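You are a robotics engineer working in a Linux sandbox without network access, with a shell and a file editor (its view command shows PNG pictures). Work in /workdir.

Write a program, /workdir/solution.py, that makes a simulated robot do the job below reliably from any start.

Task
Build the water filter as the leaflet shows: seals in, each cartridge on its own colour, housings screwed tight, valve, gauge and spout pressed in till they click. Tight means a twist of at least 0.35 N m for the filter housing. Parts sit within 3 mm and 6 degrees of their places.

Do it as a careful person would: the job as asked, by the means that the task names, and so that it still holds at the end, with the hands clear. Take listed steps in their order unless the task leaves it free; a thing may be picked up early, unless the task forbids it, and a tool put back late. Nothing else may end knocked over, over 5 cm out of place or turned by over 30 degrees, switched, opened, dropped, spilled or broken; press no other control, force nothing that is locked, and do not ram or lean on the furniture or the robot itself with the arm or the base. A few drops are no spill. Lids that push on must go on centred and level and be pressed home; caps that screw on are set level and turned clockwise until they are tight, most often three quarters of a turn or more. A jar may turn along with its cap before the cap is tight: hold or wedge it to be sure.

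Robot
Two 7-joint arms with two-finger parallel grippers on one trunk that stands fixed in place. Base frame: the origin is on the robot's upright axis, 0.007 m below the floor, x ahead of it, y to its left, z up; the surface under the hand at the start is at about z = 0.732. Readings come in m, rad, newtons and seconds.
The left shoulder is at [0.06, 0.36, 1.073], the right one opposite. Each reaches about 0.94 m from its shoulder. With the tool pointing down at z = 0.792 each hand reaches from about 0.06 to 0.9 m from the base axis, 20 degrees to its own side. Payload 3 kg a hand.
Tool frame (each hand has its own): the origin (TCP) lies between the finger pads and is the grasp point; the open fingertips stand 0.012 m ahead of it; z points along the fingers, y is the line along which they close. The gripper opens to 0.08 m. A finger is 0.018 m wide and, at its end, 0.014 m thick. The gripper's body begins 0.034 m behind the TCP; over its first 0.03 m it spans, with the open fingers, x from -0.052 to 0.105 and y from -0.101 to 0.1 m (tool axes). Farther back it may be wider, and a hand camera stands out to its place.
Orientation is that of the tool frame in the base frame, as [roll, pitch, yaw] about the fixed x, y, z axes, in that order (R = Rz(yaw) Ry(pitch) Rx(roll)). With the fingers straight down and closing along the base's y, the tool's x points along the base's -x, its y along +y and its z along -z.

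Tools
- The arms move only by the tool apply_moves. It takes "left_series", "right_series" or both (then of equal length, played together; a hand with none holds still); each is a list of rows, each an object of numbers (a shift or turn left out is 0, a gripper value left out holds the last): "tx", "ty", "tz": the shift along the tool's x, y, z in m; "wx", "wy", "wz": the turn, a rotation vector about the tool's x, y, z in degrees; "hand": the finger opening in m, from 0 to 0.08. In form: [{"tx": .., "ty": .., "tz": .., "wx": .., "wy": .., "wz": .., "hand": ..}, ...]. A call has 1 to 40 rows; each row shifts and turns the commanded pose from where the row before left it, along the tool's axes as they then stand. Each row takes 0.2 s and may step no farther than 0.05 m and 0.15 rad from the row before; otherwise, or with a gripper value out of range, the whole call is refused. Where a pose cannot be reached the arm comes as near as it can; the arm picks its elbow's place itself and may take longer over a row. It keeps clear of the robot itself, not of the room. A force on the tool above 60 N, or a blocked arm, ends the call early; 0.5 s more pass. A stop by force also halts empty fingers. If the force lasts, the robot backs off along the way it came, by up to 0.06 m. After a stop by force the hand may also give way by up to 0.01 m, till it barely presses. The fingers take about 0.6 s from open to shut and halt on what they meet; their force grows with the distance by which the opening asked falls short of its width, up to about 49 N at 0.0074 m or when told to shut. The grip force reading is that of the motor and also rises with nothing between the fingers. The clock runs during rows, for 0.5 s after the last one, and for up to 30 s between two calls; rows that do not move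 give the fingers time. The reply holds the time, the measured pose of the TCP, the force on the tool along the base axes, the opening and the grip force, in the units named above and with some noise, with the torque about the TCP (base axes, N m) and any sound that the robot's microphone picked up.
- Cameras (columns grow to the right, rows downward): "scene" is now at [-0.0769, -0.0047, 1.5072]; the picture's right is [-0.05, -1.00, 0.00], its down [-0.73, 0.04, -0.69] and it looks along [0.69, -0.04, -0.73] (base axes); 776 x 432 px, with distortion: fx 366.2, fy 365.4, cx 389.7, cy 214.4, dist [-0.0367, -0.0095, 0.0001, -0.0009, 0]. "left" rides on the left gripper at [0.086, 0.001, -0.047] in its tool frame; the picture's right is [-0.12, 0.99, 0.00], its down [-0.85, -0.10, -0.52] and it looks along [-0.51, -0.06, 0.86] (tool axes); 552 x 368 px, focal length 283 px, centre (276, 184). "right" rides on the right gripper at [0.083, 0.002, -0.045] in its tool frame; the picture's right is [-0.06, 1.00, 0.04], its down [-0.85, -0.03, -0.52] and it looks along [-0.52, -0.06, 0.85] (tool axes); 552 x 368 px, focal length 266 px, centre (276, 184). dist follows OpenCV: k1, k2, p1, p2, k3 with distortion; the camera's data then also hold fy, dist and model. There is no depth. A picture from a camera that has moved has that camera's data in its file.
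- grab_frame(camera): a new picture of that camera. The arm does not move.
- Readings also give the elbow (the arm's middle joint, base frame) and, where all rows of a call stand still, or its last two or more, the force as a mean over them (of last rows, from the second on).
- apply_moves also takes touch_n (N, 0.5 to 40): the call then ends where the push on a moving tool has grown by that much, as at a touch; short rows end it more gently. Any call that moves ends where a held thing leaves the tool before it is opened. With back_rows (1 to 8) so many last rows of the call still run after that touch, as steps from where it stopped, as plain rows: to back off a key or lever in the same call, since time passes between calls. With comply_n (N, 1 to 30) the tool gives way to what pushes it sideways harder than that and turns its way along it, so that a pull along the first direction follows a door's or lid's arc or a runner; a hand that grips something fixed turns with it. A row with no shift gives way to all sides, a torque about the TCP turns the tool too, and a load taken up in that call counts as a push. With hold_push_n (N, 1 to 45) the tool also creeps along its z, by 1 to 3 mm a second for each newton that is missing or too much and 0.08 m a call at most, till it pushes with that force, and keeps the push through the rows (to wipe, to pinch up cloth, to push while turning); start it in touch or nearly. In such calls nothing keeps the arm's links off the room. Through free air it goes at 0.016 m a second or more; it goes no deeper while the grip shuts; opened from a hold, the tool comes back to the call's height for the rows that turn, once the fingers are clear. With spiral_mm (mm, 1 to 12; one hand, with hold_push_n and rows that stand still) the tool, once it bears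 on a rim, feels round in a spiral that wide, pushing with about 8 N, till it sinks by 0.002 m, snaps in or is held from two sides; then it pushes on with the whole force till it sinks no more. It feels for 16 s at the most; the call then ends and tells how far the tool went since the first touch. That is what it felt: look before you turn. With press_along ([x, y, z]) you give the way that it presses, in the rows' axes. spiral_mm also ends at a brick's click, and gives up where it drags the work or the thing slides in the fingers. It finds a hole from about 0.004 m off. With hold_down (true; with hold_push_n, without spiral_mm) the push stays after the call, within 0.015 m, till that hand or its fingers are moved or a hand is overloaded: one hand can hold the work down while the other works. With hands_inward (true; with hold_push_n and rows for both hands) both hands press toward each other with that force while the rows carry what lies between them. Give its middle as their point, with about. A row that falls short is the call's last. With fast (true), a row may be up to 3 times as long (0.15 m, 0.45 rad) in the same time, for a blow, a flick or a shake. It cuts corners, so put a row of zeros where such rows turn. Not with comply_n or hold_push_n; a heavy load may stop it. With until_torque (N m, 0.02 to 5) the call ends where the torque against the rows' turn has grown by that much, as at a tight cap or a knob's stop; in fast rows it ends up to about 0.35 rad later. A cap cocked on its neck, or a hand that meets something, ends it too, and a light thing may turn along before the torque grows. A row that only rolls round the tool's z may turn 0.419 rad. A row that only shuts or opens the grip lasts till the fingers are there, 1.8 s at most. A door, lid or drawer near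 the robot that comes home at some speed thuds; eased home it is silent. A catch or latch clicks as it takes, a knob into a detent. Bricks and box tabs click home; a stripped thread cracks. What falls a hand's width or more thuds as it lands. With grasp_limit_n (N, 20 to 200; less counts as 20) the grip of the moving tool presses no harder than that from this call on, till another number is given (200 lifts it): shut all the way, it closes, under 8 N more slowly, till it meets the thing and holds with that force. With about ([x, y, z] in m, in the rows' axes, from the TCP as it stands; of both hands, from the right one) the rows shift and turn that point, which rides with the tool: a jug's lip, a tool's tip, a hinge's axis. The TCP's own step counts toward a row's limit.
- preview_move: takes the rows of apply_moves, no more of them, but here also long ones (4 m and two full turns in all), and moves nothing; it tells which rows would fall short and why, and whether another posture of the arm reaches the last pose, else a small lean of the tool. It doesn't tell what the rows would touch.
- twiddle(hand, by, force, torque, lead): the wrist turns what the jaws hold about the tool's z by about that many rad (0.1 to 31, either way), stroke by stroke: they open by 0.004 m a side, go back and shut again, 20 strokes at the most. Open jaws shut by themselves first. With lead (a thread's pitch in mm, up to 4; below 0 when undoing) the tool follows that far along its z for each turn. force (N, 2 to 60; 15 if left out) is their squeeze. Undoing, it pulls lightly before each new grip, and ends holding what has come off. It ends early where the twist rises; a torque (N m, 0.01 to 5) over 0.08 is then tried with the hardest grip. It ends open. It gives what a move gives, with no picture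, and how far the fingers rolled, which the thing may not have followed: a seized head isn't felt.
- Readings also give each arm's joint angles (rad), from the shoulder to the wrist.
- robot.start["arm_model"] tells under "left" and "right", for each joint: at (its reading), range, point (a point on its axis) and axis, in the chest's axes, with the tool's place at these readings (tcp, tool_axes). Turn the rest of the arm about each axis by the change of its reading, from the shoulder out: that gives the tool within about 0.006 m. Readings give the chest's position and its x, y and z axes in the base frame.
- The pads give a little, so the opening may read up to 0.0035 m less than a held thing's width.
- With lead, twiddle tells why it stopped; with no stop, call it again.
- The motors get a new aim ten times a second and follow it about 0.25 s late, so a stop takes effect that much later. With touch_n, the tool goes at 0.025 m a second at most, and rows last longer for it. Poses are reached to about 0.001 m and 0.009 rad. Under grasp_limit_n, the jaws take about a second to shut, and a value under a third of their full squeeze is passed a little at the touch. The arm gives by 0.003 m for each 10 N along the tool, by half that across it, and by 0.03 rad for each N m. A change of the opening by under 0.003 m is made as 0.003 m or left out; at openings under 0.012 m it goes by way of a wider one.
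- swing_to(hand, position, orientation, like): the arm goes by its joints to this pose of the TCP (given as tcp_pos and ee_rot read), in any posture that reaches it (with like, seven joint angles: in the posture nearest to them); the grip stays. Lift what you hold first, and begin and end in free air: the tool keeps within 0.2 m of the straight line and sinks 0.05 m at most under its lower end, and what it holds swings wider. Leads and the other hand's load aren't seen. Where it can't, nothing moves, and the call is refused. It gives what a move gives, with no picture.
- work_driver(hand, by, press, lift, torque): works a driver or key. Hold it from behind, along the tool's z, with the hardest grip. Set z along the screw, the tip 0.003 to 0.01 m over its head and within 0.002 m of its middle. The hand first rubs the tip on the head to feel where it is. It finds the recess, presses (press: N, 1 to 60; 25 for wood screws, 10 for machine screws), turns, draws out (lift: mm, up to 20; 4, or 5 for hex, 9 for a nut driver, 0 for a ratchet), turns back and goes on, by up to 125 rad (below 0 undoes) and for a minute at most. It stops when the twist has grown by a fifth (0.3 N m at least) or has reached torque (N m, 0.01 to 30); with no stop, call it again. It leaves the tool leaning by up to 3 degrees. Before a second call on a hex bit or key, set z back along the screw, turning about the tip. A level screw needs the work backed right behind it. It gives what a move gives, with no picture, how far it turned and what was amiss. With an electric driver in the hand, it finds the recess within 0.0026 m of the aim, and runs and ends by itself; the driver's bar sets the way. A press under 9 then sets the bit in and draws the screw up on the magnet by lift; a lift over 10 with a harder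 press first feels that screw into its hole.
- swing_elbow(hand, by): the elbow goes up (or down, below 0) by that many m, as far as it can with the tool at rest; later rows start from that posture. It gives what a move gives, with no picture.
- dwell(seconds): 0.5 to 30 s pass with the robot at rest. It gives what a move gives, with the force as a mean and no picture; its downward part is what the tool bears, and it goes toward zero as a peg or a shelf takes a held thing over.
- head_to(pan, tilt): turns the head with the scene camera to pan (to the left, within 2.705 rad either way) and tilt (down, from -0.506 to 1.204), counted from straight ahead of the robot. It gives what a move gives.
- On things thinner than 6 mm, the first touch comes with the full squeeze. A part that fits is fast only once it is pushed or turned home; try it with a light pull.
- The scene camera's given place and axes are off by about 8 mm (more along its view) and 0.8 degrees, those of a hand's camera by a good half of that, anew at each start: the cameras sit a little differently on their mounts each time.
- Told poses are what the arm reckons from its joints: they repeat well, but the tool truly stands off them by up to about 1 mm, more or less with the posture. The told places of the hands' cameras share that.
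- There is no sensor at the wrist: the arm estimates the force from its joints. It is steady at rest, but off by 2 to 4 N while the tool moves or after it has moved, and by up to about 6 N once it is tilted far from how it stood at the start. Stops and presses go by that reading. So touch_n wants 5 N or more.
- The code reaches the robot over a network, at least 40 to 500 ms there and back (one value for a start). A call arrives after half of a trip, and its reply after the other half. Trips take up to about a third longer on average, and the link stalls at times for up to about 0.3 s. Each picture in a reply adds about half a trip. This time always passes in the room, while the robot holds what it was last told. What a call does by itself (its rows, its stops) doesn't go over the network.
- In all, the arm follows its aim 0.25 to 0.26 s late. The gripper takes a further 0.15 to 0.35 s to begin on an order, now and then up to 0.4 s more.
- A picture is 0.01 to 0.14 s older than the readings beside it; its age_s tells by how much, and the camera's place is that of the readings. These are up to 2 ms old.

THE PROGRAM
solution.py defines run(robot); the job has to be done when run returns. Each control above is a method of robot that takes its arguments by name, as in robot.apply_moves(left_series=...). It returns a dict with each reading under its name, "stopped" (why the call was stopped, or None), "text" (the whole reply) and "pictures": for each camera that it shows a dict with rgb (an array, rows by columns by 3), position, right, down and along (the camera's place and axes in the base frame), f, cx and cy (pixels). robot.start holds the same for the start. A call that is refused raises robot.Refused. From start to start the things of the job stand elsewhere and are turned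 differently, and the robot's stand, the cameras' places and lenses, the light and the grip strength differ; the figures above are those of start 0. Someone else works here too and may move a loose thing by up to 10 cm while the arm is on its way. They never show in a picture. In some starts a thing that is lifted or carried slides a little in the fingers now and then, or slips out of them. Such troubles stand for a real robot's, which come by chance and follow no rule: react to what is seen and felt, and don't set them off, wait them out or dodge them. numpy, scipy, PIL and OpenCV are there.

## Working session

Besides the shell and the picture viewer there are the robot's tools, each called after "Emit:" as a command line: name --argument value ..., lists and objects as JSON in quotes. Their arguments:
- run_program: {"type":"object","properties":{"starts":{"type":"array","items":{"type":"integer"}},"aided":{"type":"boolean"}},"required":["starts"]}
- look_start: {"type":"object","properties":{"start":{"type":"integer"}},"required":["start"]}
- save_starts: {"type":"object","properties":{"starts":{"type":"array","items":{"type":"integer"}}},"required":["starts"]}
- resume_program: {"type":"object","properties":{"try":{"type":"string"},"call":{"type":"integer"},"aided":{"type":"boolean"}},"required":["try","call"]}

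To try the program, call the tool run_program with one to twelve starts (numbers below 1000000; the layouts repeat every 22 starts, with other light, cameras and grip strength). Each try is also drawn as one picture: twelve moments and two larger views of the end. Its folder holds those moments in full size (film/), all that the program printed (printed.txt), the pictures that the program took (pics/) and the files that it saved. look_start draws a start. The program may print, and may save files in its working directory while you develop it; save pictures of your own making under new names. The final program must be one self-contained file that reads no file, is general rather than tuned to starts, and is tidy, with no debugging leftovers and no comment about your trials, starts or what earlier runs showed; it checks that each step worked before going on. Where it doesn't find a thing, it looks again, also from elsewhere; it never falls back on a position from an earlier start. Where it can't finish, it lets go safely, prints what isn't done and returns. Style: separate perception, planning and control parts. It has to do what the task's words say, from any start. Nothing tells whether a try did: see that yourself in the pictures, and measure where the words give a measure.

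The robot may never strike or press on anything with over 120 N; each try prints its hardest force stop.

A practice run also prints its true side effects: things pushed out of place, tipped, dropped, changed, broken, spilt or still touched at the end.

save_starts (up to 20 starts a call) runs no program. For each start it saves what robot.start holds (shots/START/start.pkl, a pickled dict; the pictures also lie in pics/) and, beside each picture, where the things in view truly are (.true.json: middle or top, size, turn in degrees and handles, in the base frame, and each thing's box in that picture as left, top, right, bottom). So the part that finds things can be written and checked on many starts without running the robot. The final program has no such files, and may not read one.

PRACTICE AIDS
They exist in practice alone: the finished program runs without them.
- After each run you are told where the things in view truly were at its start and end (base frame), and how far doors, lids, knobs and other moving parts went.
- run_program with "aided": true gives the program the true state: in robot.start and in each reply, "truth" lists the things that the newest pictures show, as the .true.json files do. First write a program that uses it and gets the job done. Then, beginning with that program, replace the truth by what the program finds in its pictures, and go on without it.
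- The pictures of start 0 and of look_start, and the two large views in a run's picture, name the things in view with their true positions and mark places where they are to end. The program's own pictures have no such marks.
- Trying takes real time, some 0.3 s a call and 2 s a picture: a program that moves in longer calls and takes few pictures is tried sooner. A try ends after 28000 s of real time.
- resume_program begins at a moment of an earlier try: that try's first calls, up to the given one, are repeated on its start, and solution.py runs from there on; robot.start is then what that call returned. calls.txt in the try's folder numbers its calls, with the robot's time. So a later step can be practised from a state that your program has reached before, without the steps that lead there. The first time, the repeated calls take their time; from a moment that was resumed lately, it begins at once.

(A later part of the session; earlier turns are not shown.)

View /workdir/dev/m0.png

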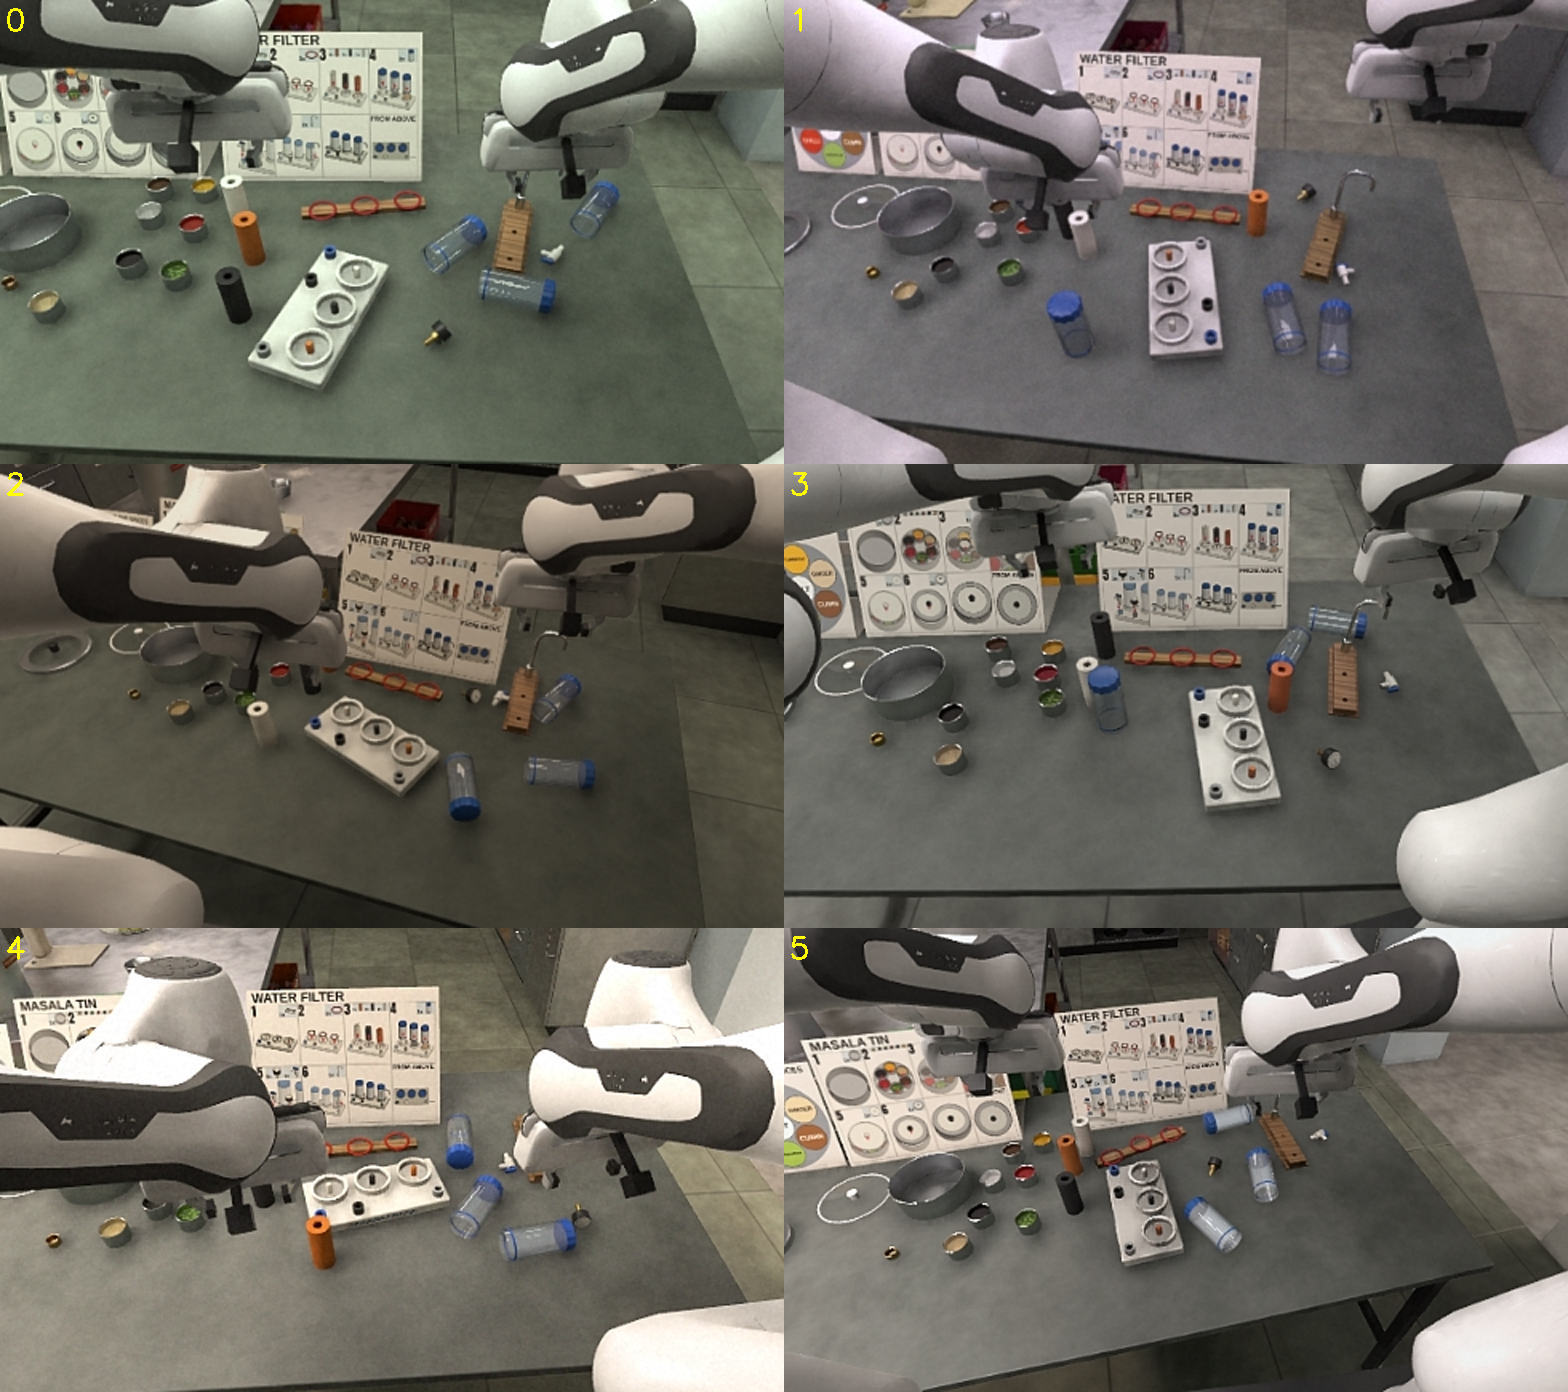

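View /workdir/dev/m1.png

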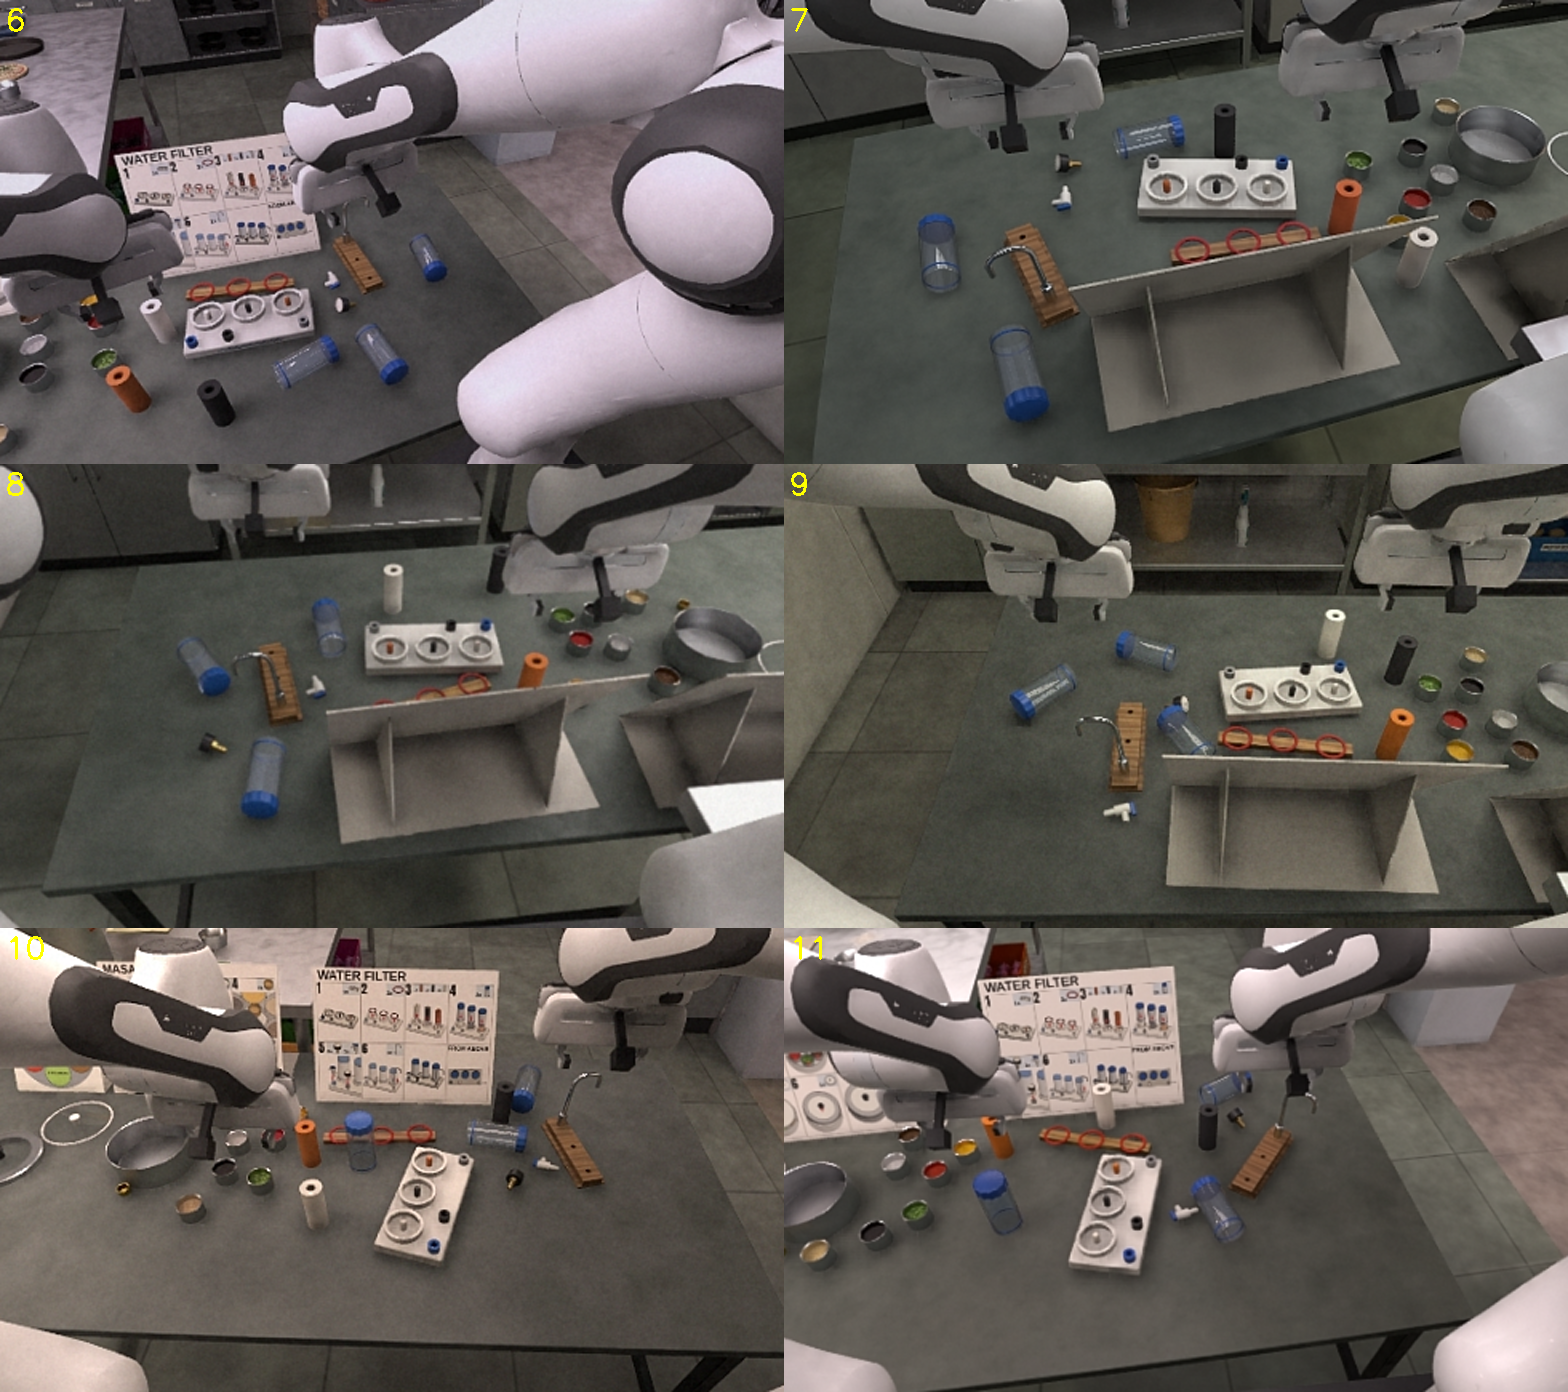

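View /workdir/dev/m2.png

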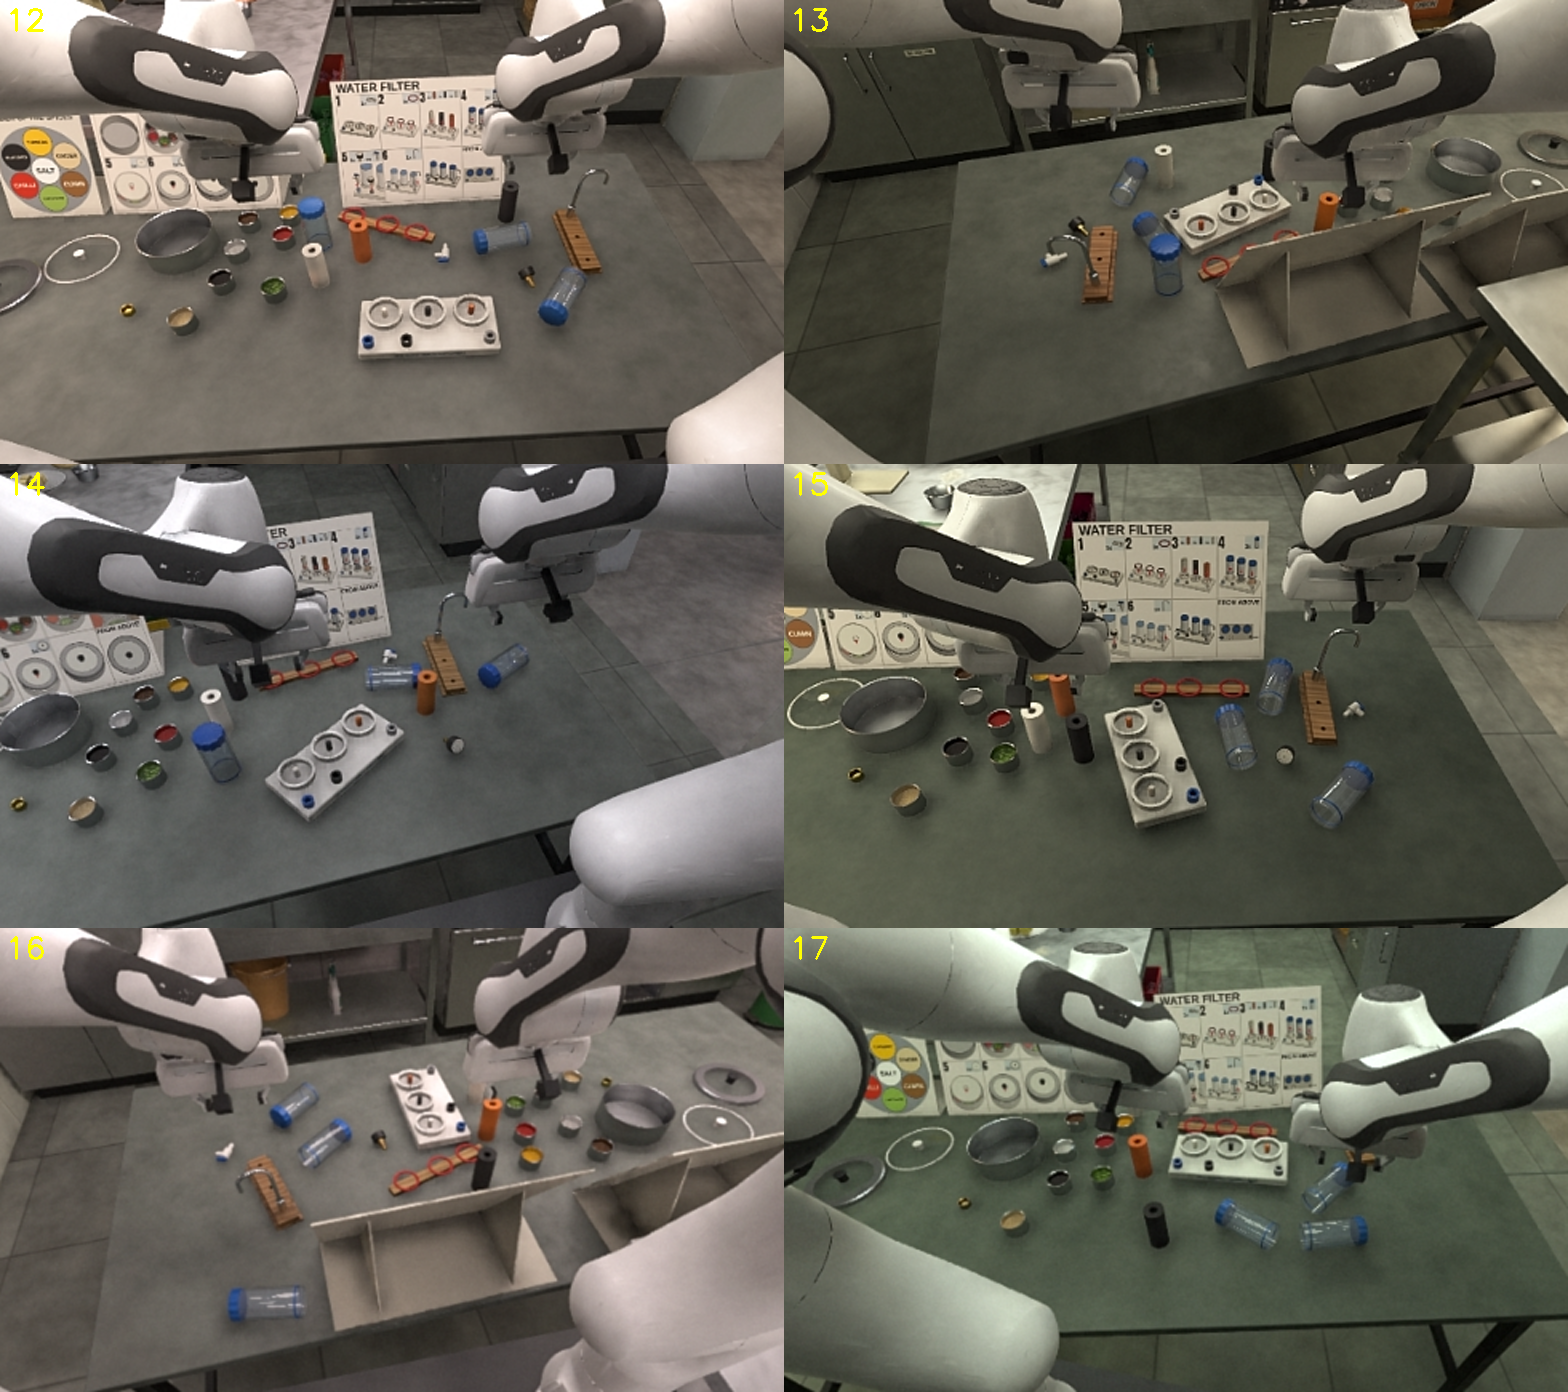

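View /workdir/dev/m3.png

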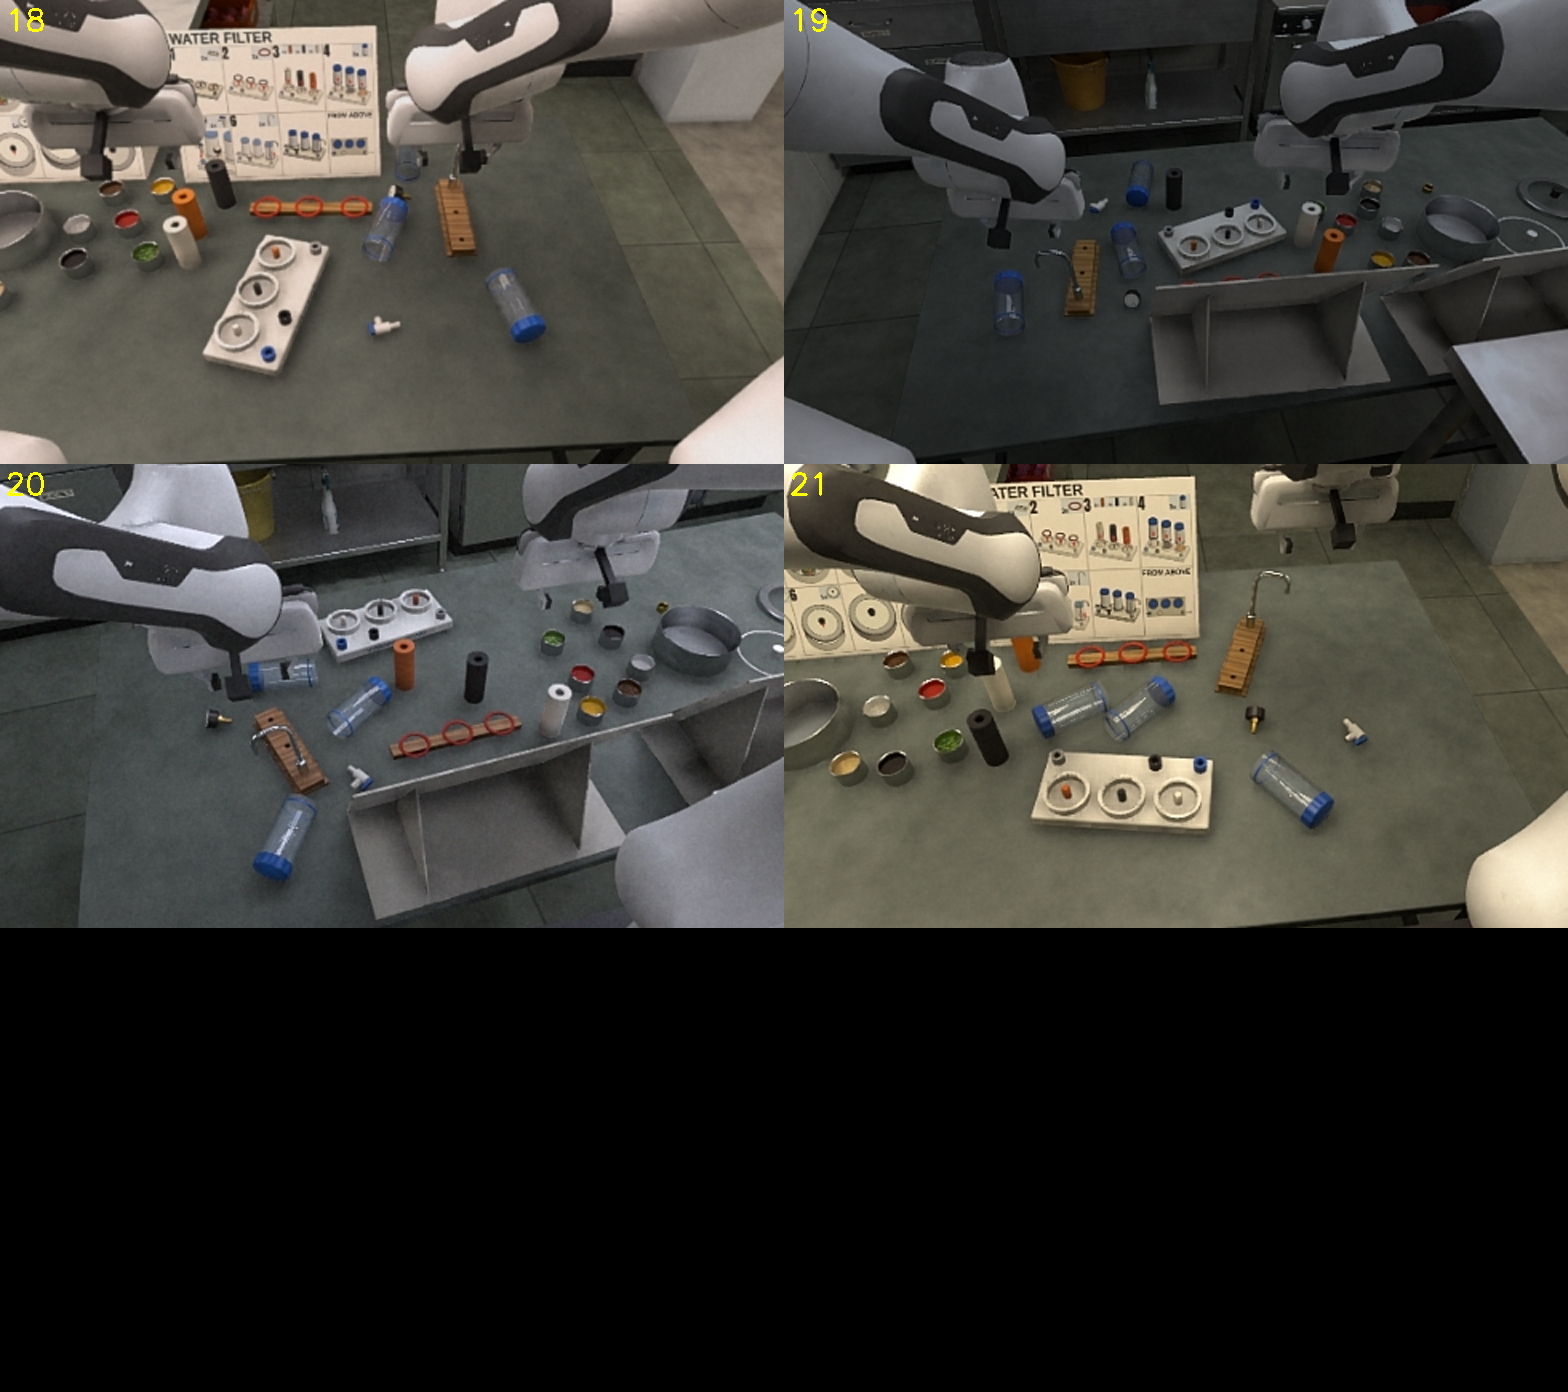

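```bash
cd /workdir; cat > dev/xlib.py <<'E'
import numpy as np, pickle, time, os
from scipy.spatial.transform import Rotation as Rot
def pose(r,h): return np.array(r[h+'_tcp_pos']), Rot.from_euler('xyz',r[h+'_ee_rot']).as_matrix()
def rows_to(p0,R0,p1,R1,step=0.045,ang=0.14):
    rv=Rot.from_matrix(R0.T@R1).as_rotvec()
    n=int(max(1,np.ceil(np.linalg.norm(p1-p0)/step),np.ceil(np.linalg.norm(rv)/ang)))
    rows=[];R=R0
    for i in range(n):
        t=R.T@(p1-p0)/n; w=np.degrees(rv/n)
        rows.append(dict(tx=t[0],ty=t[1],tz=t[2],wx=w[0],wy=w[1],wz=w[2])); R=R@Rot.from_rotvec(rv/n).as_matrix()
    return [{k:float(v) for k,v in r.items()} for r in rows]
def down(yaw=0,pitch=0):
    return Rot.from_euler('z',yaw,degrees=True).as_matrix()@Rot.from_euler('y',-pitch,degrees=True).as_matrix()@np.diag([-1.,1,-1])
class X:
    def __init__(s,robot):
        s.r=robot; s.last=robot.start; s.n=0
        s.cam={}
        for h in('left','right'):
            if h in robot.start['pictures']:
                p,R=pose(robot.start,h); c=robot.start['pictures'][h]
                s.cam[h]=(R.T@(c['position']-p),R.T@np.array([c['right'],c['down'],c['along']]).T)
    def go(s,h,p,R=None,step=0.045,quiet=False,**kw):
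        p0,R0=pose(s.last,h)
        if R is None: R=R0
        rows=rows_to(p0,R0,np.array(p,float),R,step)
        while rows:
            t=time.time()
            s.last=s.r.apply_moves(**{h+'_series':rows[:40]},**kw); rows=rows[40:]
        q,Q=pose(s.last,h)
        if not quiet: print(h,'at',q,'err mm',np.round((q-p)*1e3,1),'deg',np.round(np.degrees(Rot.from_matrix(Q@R.T).as_rotvec()),2),'stop',s.last['stopped'],'F',s.last[h+'_contact_force'],'q',s.last[h+'_joint angles'],list(s.last['pictures']),round(time.time()-t,1))
        return s.last
    def grip(s,h,w,**kw):
        s.last=s.r.apply_moves(**{h+'_series':[{'hand':w}]},**kw); print('grip',w,s.last[h+'_width'],s.last[h+'_grip_force']); return s.last
    def view(s,h,target,dist,R,name):
        cp,cR=s.cam[h]
        cpos=np.array(target)-dist*(R@cR[:,2])
        s.go(h,cpos-R@cp,R); return s.snap(h,name)
    def snap(s,h,name):
        r=s.r.grab_frame(camera=h); 
        pickle.dump(r,open(name+'.pkl','wb')); return r
E
cat dev/xlib.py > solution.py; cat >> solution.py <<'E'
def run(robot):
    print(os.getcwd()); print(robot.start.keys()); print(robot.start['truth'])
    x=X(robot)
    x.go('left',[0.45,0.45,1.1],down())
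    print(x.last['text']); print(x.last.keys())
    x.go('right',[0.6,-0.1,1.05],down(0,30))
    x.view('right',[0.96,0.05,0.87],0.27,down(0,35),'leaf')
    for i,(y,z) in enumerate([(-0.05,0.92),(0.14,0.92),(0.14,0.80),(-0.05,0.80)]):
        x.view('right',[0.95 if z<0.85 else 0.98,y,z],0.14,down(0,35 if z>0.85 else 20),'leaf%d'%i)
    x.go('right',[0.7,0.0,1.05],down(0,0))
    x.view('right',[0.551,0.109,0.76],0.22,down(60,-25),'base')
    x.go('right',[0.6,-0.1,1.0],down(0,0))
    x.view('right',[0.496,-0.075,0.745],0.13,down(0,-20),'gauge')
    x.go('right',[0.6,-0.2,1.0],down(0,0))
    x.view('right',[0.576,-0.221,0.761],0.16,down(0,-20),'hous')
    x.go('right',[0.6,-0.3,1.0],down(0,0))
    x.view('right',[0.682,-0.309,0.74],0.15,down(-20,0),'valve')
    x.go('right',[0.6,-0.3,1.05],down(0,0))
E
```

```text
(no output)
```

Emit:
run_program --starts '[0]' --aided true

```text
start 0: the program ran to its end; ended at 38 s after 25 calls; force stops 0; side effects: none; picture: runs/004_start0/film.png
truly, at the start (base frame, m): filter base middle [0.551, 0.109, 0.757], turned 156.0 degrees; red seal middle [0.815, 0.125, 0.748], turned 16.0 degrees; white sediment cartridge middle [0.809, 0.287, 0.782], turned -25.0 degrees; red seal middle [0.828, 0.041, 0.748], turned -172.0 degrees; black carbon cartridge middle [0.565, 0.253, 0.782], turned -127.0 degrees; red seal middle [0.839, -0.046, 0.748], turned 169.0 degrees; orange mineral cartridge middle [0.701, 0.247, 0.782], turned 111.0 degrees; filter housing middle [0.576, -0.221, 0.761], turned -19.0 degrees; filter housing middle [0.695, -0.127, 0.761], turned 43.0 degrees; filter housing middle [0.781, -0.416, 0.761], turned 54.0 degrees; inlet valve middle [0.682, -0.309, 0.74], turned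 -130.0 degrees; pressure gauge middle [0.496, -0.075, 0.745], turned 140.0 degrees; swan neck spout middle [0.788, -0.295, 0.815], turned -107.0 degrees; fittings block middle [0.729, -0.245, 0.743], turned -107.0 degrees; cardamom cup middle [0.647, 0.375, 0.749], turned 15.0 degrees
truly, at the end (base frame, m): filter base middle [0.551, 0.109, 0.757], turned 156.0 degrees; red seal middle [0.815, 0.125, 0.748], turned 16.0 degrees; white sediment cartridge middle [0.809, 0.287, 0.782], turned -25.0 degrees; red seal middle [0.828, 0.041, 0.748], turned -172.0 degrees; black carbon cartridge middle [0.565, 0.253, 0.782], turned -127.0 degrees; red seal middle [0.839, -0.046, 0.748], turned 169.0 degrees; orange mineral cartridge middle [0.701, 0.247, 0.782], turned 111.0 degrees; filter housing middle [0.576, -0.221, 0.761], turned -19.0 degrees; filter housing middle [0.695, -0.127, 0.761], turned 43.0 degrees; filter housing middle [0.781, -0.416, 0.761], turned 54.0 degrees; inlet valve middle [0.682, -0.309, 0.74], turned -130.0 degrees; pressure gauge middle [0.496, -0.075, 0.745], turned 140.0 degrees; swan neck spout middle [0.788, -0.295, 0.815], turned -107.0 degrees; fittings block middle [0.729, -0.245, 0.743], turned -107.0 degrees; dried ginger cup middle [0.583, 0.581, 0.749], turned 130.0 degrees; cardamom cup middle [0.647, 0.375, 0.749], turned 15.0 degrees
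 stop None F [-0.3, -1.6, 1.6] q [0.264, 0.017, 0.195, 2.255, -0.552, 0.452, 0.913] [] 1.0
right at [0.807  0.0672 0.989 ] err mm [-0.7  1.3 -0.8] deg [-0.08  0.16  0.21] stop None F [-0.2, -0.2, -0.2] q [0.457, 0.911, 0.162, 1.066, -0.654, 0.724, 0.92] [] 1.3
right at [0.8839 0.0045 0.9884] err mm [-62.5  46.8   1. ] deg [-0.07 -0.18  0.15] stop None F [0.8, -0.6, -0.6] q [0.408, 1.264, 0.169, 0.457, -0.51, 0.899, 0.623] [] 1.1
right at [0.8835 0.0056 0.9888] err mm [ -62.9 -142.1    1.4] deg [-0.03 -0.18  0.3 ] stop None F [0.7, -1.2, -1.1] q [0.41, 1.264, 0.164, 0.457, -0.506, 0.897, 0.625] [] 0.7
right at [0.883  0.0066 0.988 ] err mm [ -52.  -141.1  114.2] deg [ -0.   -15.18   0.19] stop None F [-0.1, -1.3, -2.0] q [0.419, 1.272, 0.148, 0.442, -0.487, 0.902, 0.62] [] 0.9
right at [0.8832 0.0056 0.9858] err mm [-51.8  47.9 112. ] deg [ -0.05 -15.12   0.16] stop None F [-0.6, -0.6, -1.1] q [0.417, 1.276, 0.15, 0.44, -0.489, 0.904, 0.62] [] 0.8
right at [ 6.9980e-01 -8.0000e-04  1.0501e+00] err mm [-0.2 -0.8  0.1] deg [-0.21 -0.12  0.49] stop None F [1.2, 0.1, -0.2] q [0.34, 0.648, 0.255, 1.201, -0.162, 1.312, 0.579] [] 1.6
right at [0.5572 0.145  0.9024] err mm [0.8 1.  0.2] deg [ 0.16  0.12 -0.29] stop None F [1.4, -1.6, -0.4] q [0.691, 1.147, 0.34, 0.674, -0.372, 1.785, -0.138] [] 1.6
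right at [ 0.6005 -0.1     1.0013] err mm [0.5 0.  1.3] deg [0.21 0.29 0.21] stop None F [0.7, -0.4, -0.2] q [0.213, 0.234, 0.248, 1.958, -0.063, 0.962, 0.487] [] 1.5
right at [ 0.5341 -0.0683  0.8006] err mm [ 0.2 -0.4 -0.8] deg [-0.19 -0.12 -0.25] stop None F [0.9, -0.9, -0.3] q [0.223, 0.618, 0.298, 1.934, -0.012, 0.92, 0.511] [] 1.7
right at [ 0.5997 -0.2009  1.0012] err mm [-0.3 -0.9  1.2] deg [ 0.09  0.06 -0.03] stop None F [0.8, -0.2, -1.7] q [0.063, 0.124, 0.229, 2.105, -0.033, 0.916, 0.309] [] 1.2
right at [ 0.609  -0.2116  0.8473] err mm [0.9 0.4 0.5] deg [-0.02 -0.    0.1 ] stop None F [1.7, -0.6, -1.3] q [0.059, 0.559, 0.199, 1.855, -0.024, 1.077, 0.26] [] 1.2
right at [ 0.599  -0.301   0.9997] err mm [-1.  -1.  -0.3] deg [0.09 0.11 0.03] stop None F [1.2, -0.2, -0.1] q [-0.045, 0.068, 0.157, 2.18, -0.01, 0.895, 0.117] [] 0.9
right at [ 0.6914 -0.3026  0.8236] err mm [0.9 0.6 0.5] deg [-0.11 -0.02  0.14] stop None F [0.0, -0.2, -0.4] q [0.023, 0.607, 0.07, 1.883, -0.07, 0.653, 0.483] [] 0.9
right at [ 0.5987 -0.2991  1.0482] err mm [-1.3  0.9 -1.8] deg [ 0.09 -0.   -0.32] stop None F [1.9, -0.4, -1.3] q [-0.031, 0.005, 0.145, 2.122, 0.0, 1.012, 0.117] [] 1.1
```

```bash
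cd /workdir; ls -R runs/004_start0 | head -70; head -c 1500 runs/004_start0/printed.txt; echo; sed -n 4,32p runs/004_start0/printed.txt | cut -c1-250; cat runs/004_start0/calls.txt | cut -c1-200 | head
```

```text
runs/004_start0:
base.pkl
calls.txt
film
film.png
gauge.pkl
hous.pkl
leaf.pkl
leaf0.pkl
leaf1.pkl
leaf2.pkl
leaf3.pkl
pics
printed.txt
solution.py
valve.pkl

runs/004_start0/film:
00_0s.png
01_7s.png
02_7s.png
03_13s.png
04_18s.png
05_18s.png
06_24s.png
07_24s.png
08_29s.png
09_35s.png
10_35s.png
11_38s.png

runs/004_start0/pics:
000_left.json
000_left.png
000_right.json
000_right.png
000_scene.json
000_scene.png
005_right.json
005_right.png
007_right.json
007_right.png
009_right.json
009_right.png
012_right.json
012_right.png
014_right.json
014_right.png
018_right.json
018_right.png
022_right.json
022_right.png
026_right.json
026_right.png
030_right.json
030_right.png
/workdir/runs/004_start0
dict_keys(['stopped', 'text', 't', 'left_tcp_pos', 'left_ee_rot', 'left_contact_force', 'left_ft_torque', 'left_width', 'left_grip_force', 'left_joint angles', 'left_elbow', 'right_tcp_pos', 'right_ee_rot', 'right_contact_force', 'right_ft_torque', 'right_width', 'right_grip_force', 'right_joint angles', 'right_elbow', 'chest position', 'chest axes', 'head pan, tilt', 'truth', 'pictures', 'arm_model'])
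[{'name': 'filter base', 'centre': [0.551, 0.109, 0.757], 'size': [0.27, 0.128, 0.05], 'yaw': 156.0, 'tilt': 0, 'foot_top_z': [0.732, 0.782]}, {'name': 'red seal', 'centre': [0.815, 0.125, 0.748], 'size': [0.057, 0.057, 0.004], 'yaw': 16.0, 'tilt': 0, 'foot_top_z': [0.746, 0.75]}, {'name': 'white sediment cartridge', 'centre': [0.809, 0.287, 0.782], 'size': [0.04, 0.038, 0.1], 'yaw': -25.0, 'tilt': 0, 'foot_top_z': [0.732, 0.832]}, {'name': 'red seal', 'centre': [0.828, 0.041, 0.748], 'size': [0.057, 0.057, 0.004], 'yaw': -172.0, 'tilt': 0, 'foot_top_z': [0.746, 0.75]}, {'name': 'black carbon cartridge', 'centre': [0.565, 0.253, 0.782], 'size': [0.04, 0.038, 0.1], 'yaw': -127.0, 'tilt': 0, 'foot_top_z': [0.732, 0.832]}, {'name': 'red seal', 'centre': [0.839, -0.046, 0.748], 'size': [0.057, 0.057, 0.004], 'yaw': 169.0, 'tilt': 0, 'foot_top_z': [0.746, 0.75]}, {'name': 'orange mineral cartridge', 'centre': [0.701, 0.247, 0.782], 'size': [0.04, 0.038, 0.1], 'yaw': 111.0, 'tilt': 0, 'foot_top_z': [0.732, 0.832]}, {'name': 'filter housing', 'centre': [0.576,
left at [0.4506 0.4487 1.0997] err mm [ 0.6 -1.3 -0.3] deg [ 0.21 -0.   -0.21] stop None F [0.5, -0.3, 0.1] q [-0.009, -0.483, -0.19, 2.473, -0.101, 1.145, -0.14] [] 1.5
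t: 2.8
left_tcp_pos: [0.4506, 0.4487, 1.0997]
left_ee_rot: [3.138, 0.0, 3.138]
left_contact_force: [0.5, -0.3, 0.1]
left_ft_torque: [0.12, 0.07, -0.01]
left_width: 0.0802
left_grip_force: 0.1
left_joint angles: [-0.009, -0.483, -0.19, 2.473, -0.101, 1.145, -0.14]
left_elbow: [-0.0149, 0.3748, 1.3901]
right_tcp_pos: [0.5725, -0.2343, 0.9942]
right_ee_rot: [3.141, -0.002, 3.142]
right_contact_force: [-0.1, -0.9, -0.4]
right_ft_torque: [0.1, -0.02, 0.02]
right_width: 0.0802
right_grip_force: 0.1
right_joint angles: [0.155, 0.035, 0.086, 2.238, -0.003, 0.871, 0.243]
right_elbow: [0.151, -0.339, 1.386]
left joints allow a turn about the tool's z of: [4.363, -3.316]
chest position: [-0.0001, -0.0, 1.073]
chest axes: [[1.0, 0.0, 0.0], [0.0, 1.0, 0.0], [0.0, 0.0, 1.0]]
head pan, tilt: [-0.054, 0.813]
dict_keys(['stopped', 'text', 't', 'left_tcp_pos', 'left_ee_rot', 'left_contact_force', 'left_ft_torque', 'left_width', 'left_grip_force', 'left_joint angles', 'left_elbow', 'right_tcp_pos', 'right_ee_rot', 'right_contact_force', 'right_ft_torque', '
right at [ 0.6003 -0.0996  1.0502] err mm [0.3 0.4 0.2] deg [-0.08 -0.08 -0.31] stop None F [-0.3, -1.6, 1.6] q [0.264, 0.017, 0.195, 2.255, -0.552, 0.452, 0.913] [] 1.0
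right at [0.807  0.0672 0.989 ] err mm [-0.7  1.3 -0.8] deg [-0.08  0.16  0.21] stop None F [-0.2, -0.2, -0.2] q [0.457, 0.911, 0.162, 1.066, -0.654, 0.724, 0.92] [] 1.3
right at [0.8839 0.0045 0.9884] err mm [-62.5  46.8   1. ] deg [-0.07 -0.18  0.15] stop None F [0.8, -0.6, -0.6] q [0.408, 1.264, 0.169, 0.457, -0.51, 0.899, 0.623] [] 1.1
right at [0.8835 0.0056 0.9888] err mm [ -62.9 -142.1    1.4] deg [-0.03 -0.18  0.3 ] stop None F [0.7, -1.2, -1.1] q [0.41, 1.264, 0.164, 0.457, -0.506, 0.897, 0.625] [] 0.7
right at [0.883  0.0066 0.988 ] err mm [ -52.  -141.1  114.2] deg [ -0.   -15.18   0.19] stop None F [-0.1, -1.3, -2.0] q [0.419, 1.272, 0.148, 0.442, -0.487, 0.902, 0.62] [] 0.9
right at [0.8832 0.0056 0.9858] err mm [-51.8  47.9 112. ] deg [ -0.05 -15.12   0.16] stop None F [-0.6, -0.6, -1.1] q [0.417, 1.276, 0.15, 0.44, -0.489, 0.904, 0.62] [] 0.8
1 2.8 s apply_moves
2 4.5 s apply_moves
3 6.8 s apply_moves
4 7.2 s grab_frame
5 9.3 s apply_moves
6 9.7 s grab_frame
7 10.9 s apply_moves
8 11.3 s grab_frame
9 12.9 s apply_moves
10 13.2 s grab_frame
```

```bash
cd /workdir; cat > dev/show.py <<'E'
import sys,pickle,numpy as np,cv2
def load(f):
    if f.endswith('.pkl'):
        r=pickle.load(open(f,'rb')); return np.ascontiguousarray(list(r['pictures'].values())[0]['rgb'][...,::-1])
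    return cv2.imread(f)
if __name__=='__main__':
    out=sys.argv[1]; sc=float(sys.argv[2]); nc=int(sys.argv[3]); fs=sys.argv[4:]
    ims=[]
    for f in fs:
        im=load(f); im=cv2.resize(im,(int(552*sc),int(368*sc)),interpolation=cv2.INTER_CUBIC if sc>1 else cv2.INTER_AREA)
        cv2.putText(im,f.split('/')[-1][:-4],(4,14),0,0.5,(0,255,255),1); ims.append(im)
    while len(ims)%nc: ims.append(ims[0]*0)
    cv2.imwrite(out,np.vstack([np.hstack(ims[i:i+nc]) for i in range(0,len(ims),nc)]))
E
python3 -c "
import sys; sys.path.insert(0,'dev')
from show import *
a=cv2.rotate(load('runs/004_start0/leaf.pkl'),cv2.ROTATE_180); b=cv2.rotate(load('runs/004_start0/leaf0.pkl'),cv2.ROTATE_180)
cv2.imwrite('dev/a.png',cv2.resize(np.vstack([a,b]),None,fx=2,fy=2,interpolation=cv2.INTER_CUBIC))"
python3 dev/show.py dev/b.png 1.5 2 runs/004_start0/{base,gauge,hous,valve}.pkl
```

```text
(no output)
```

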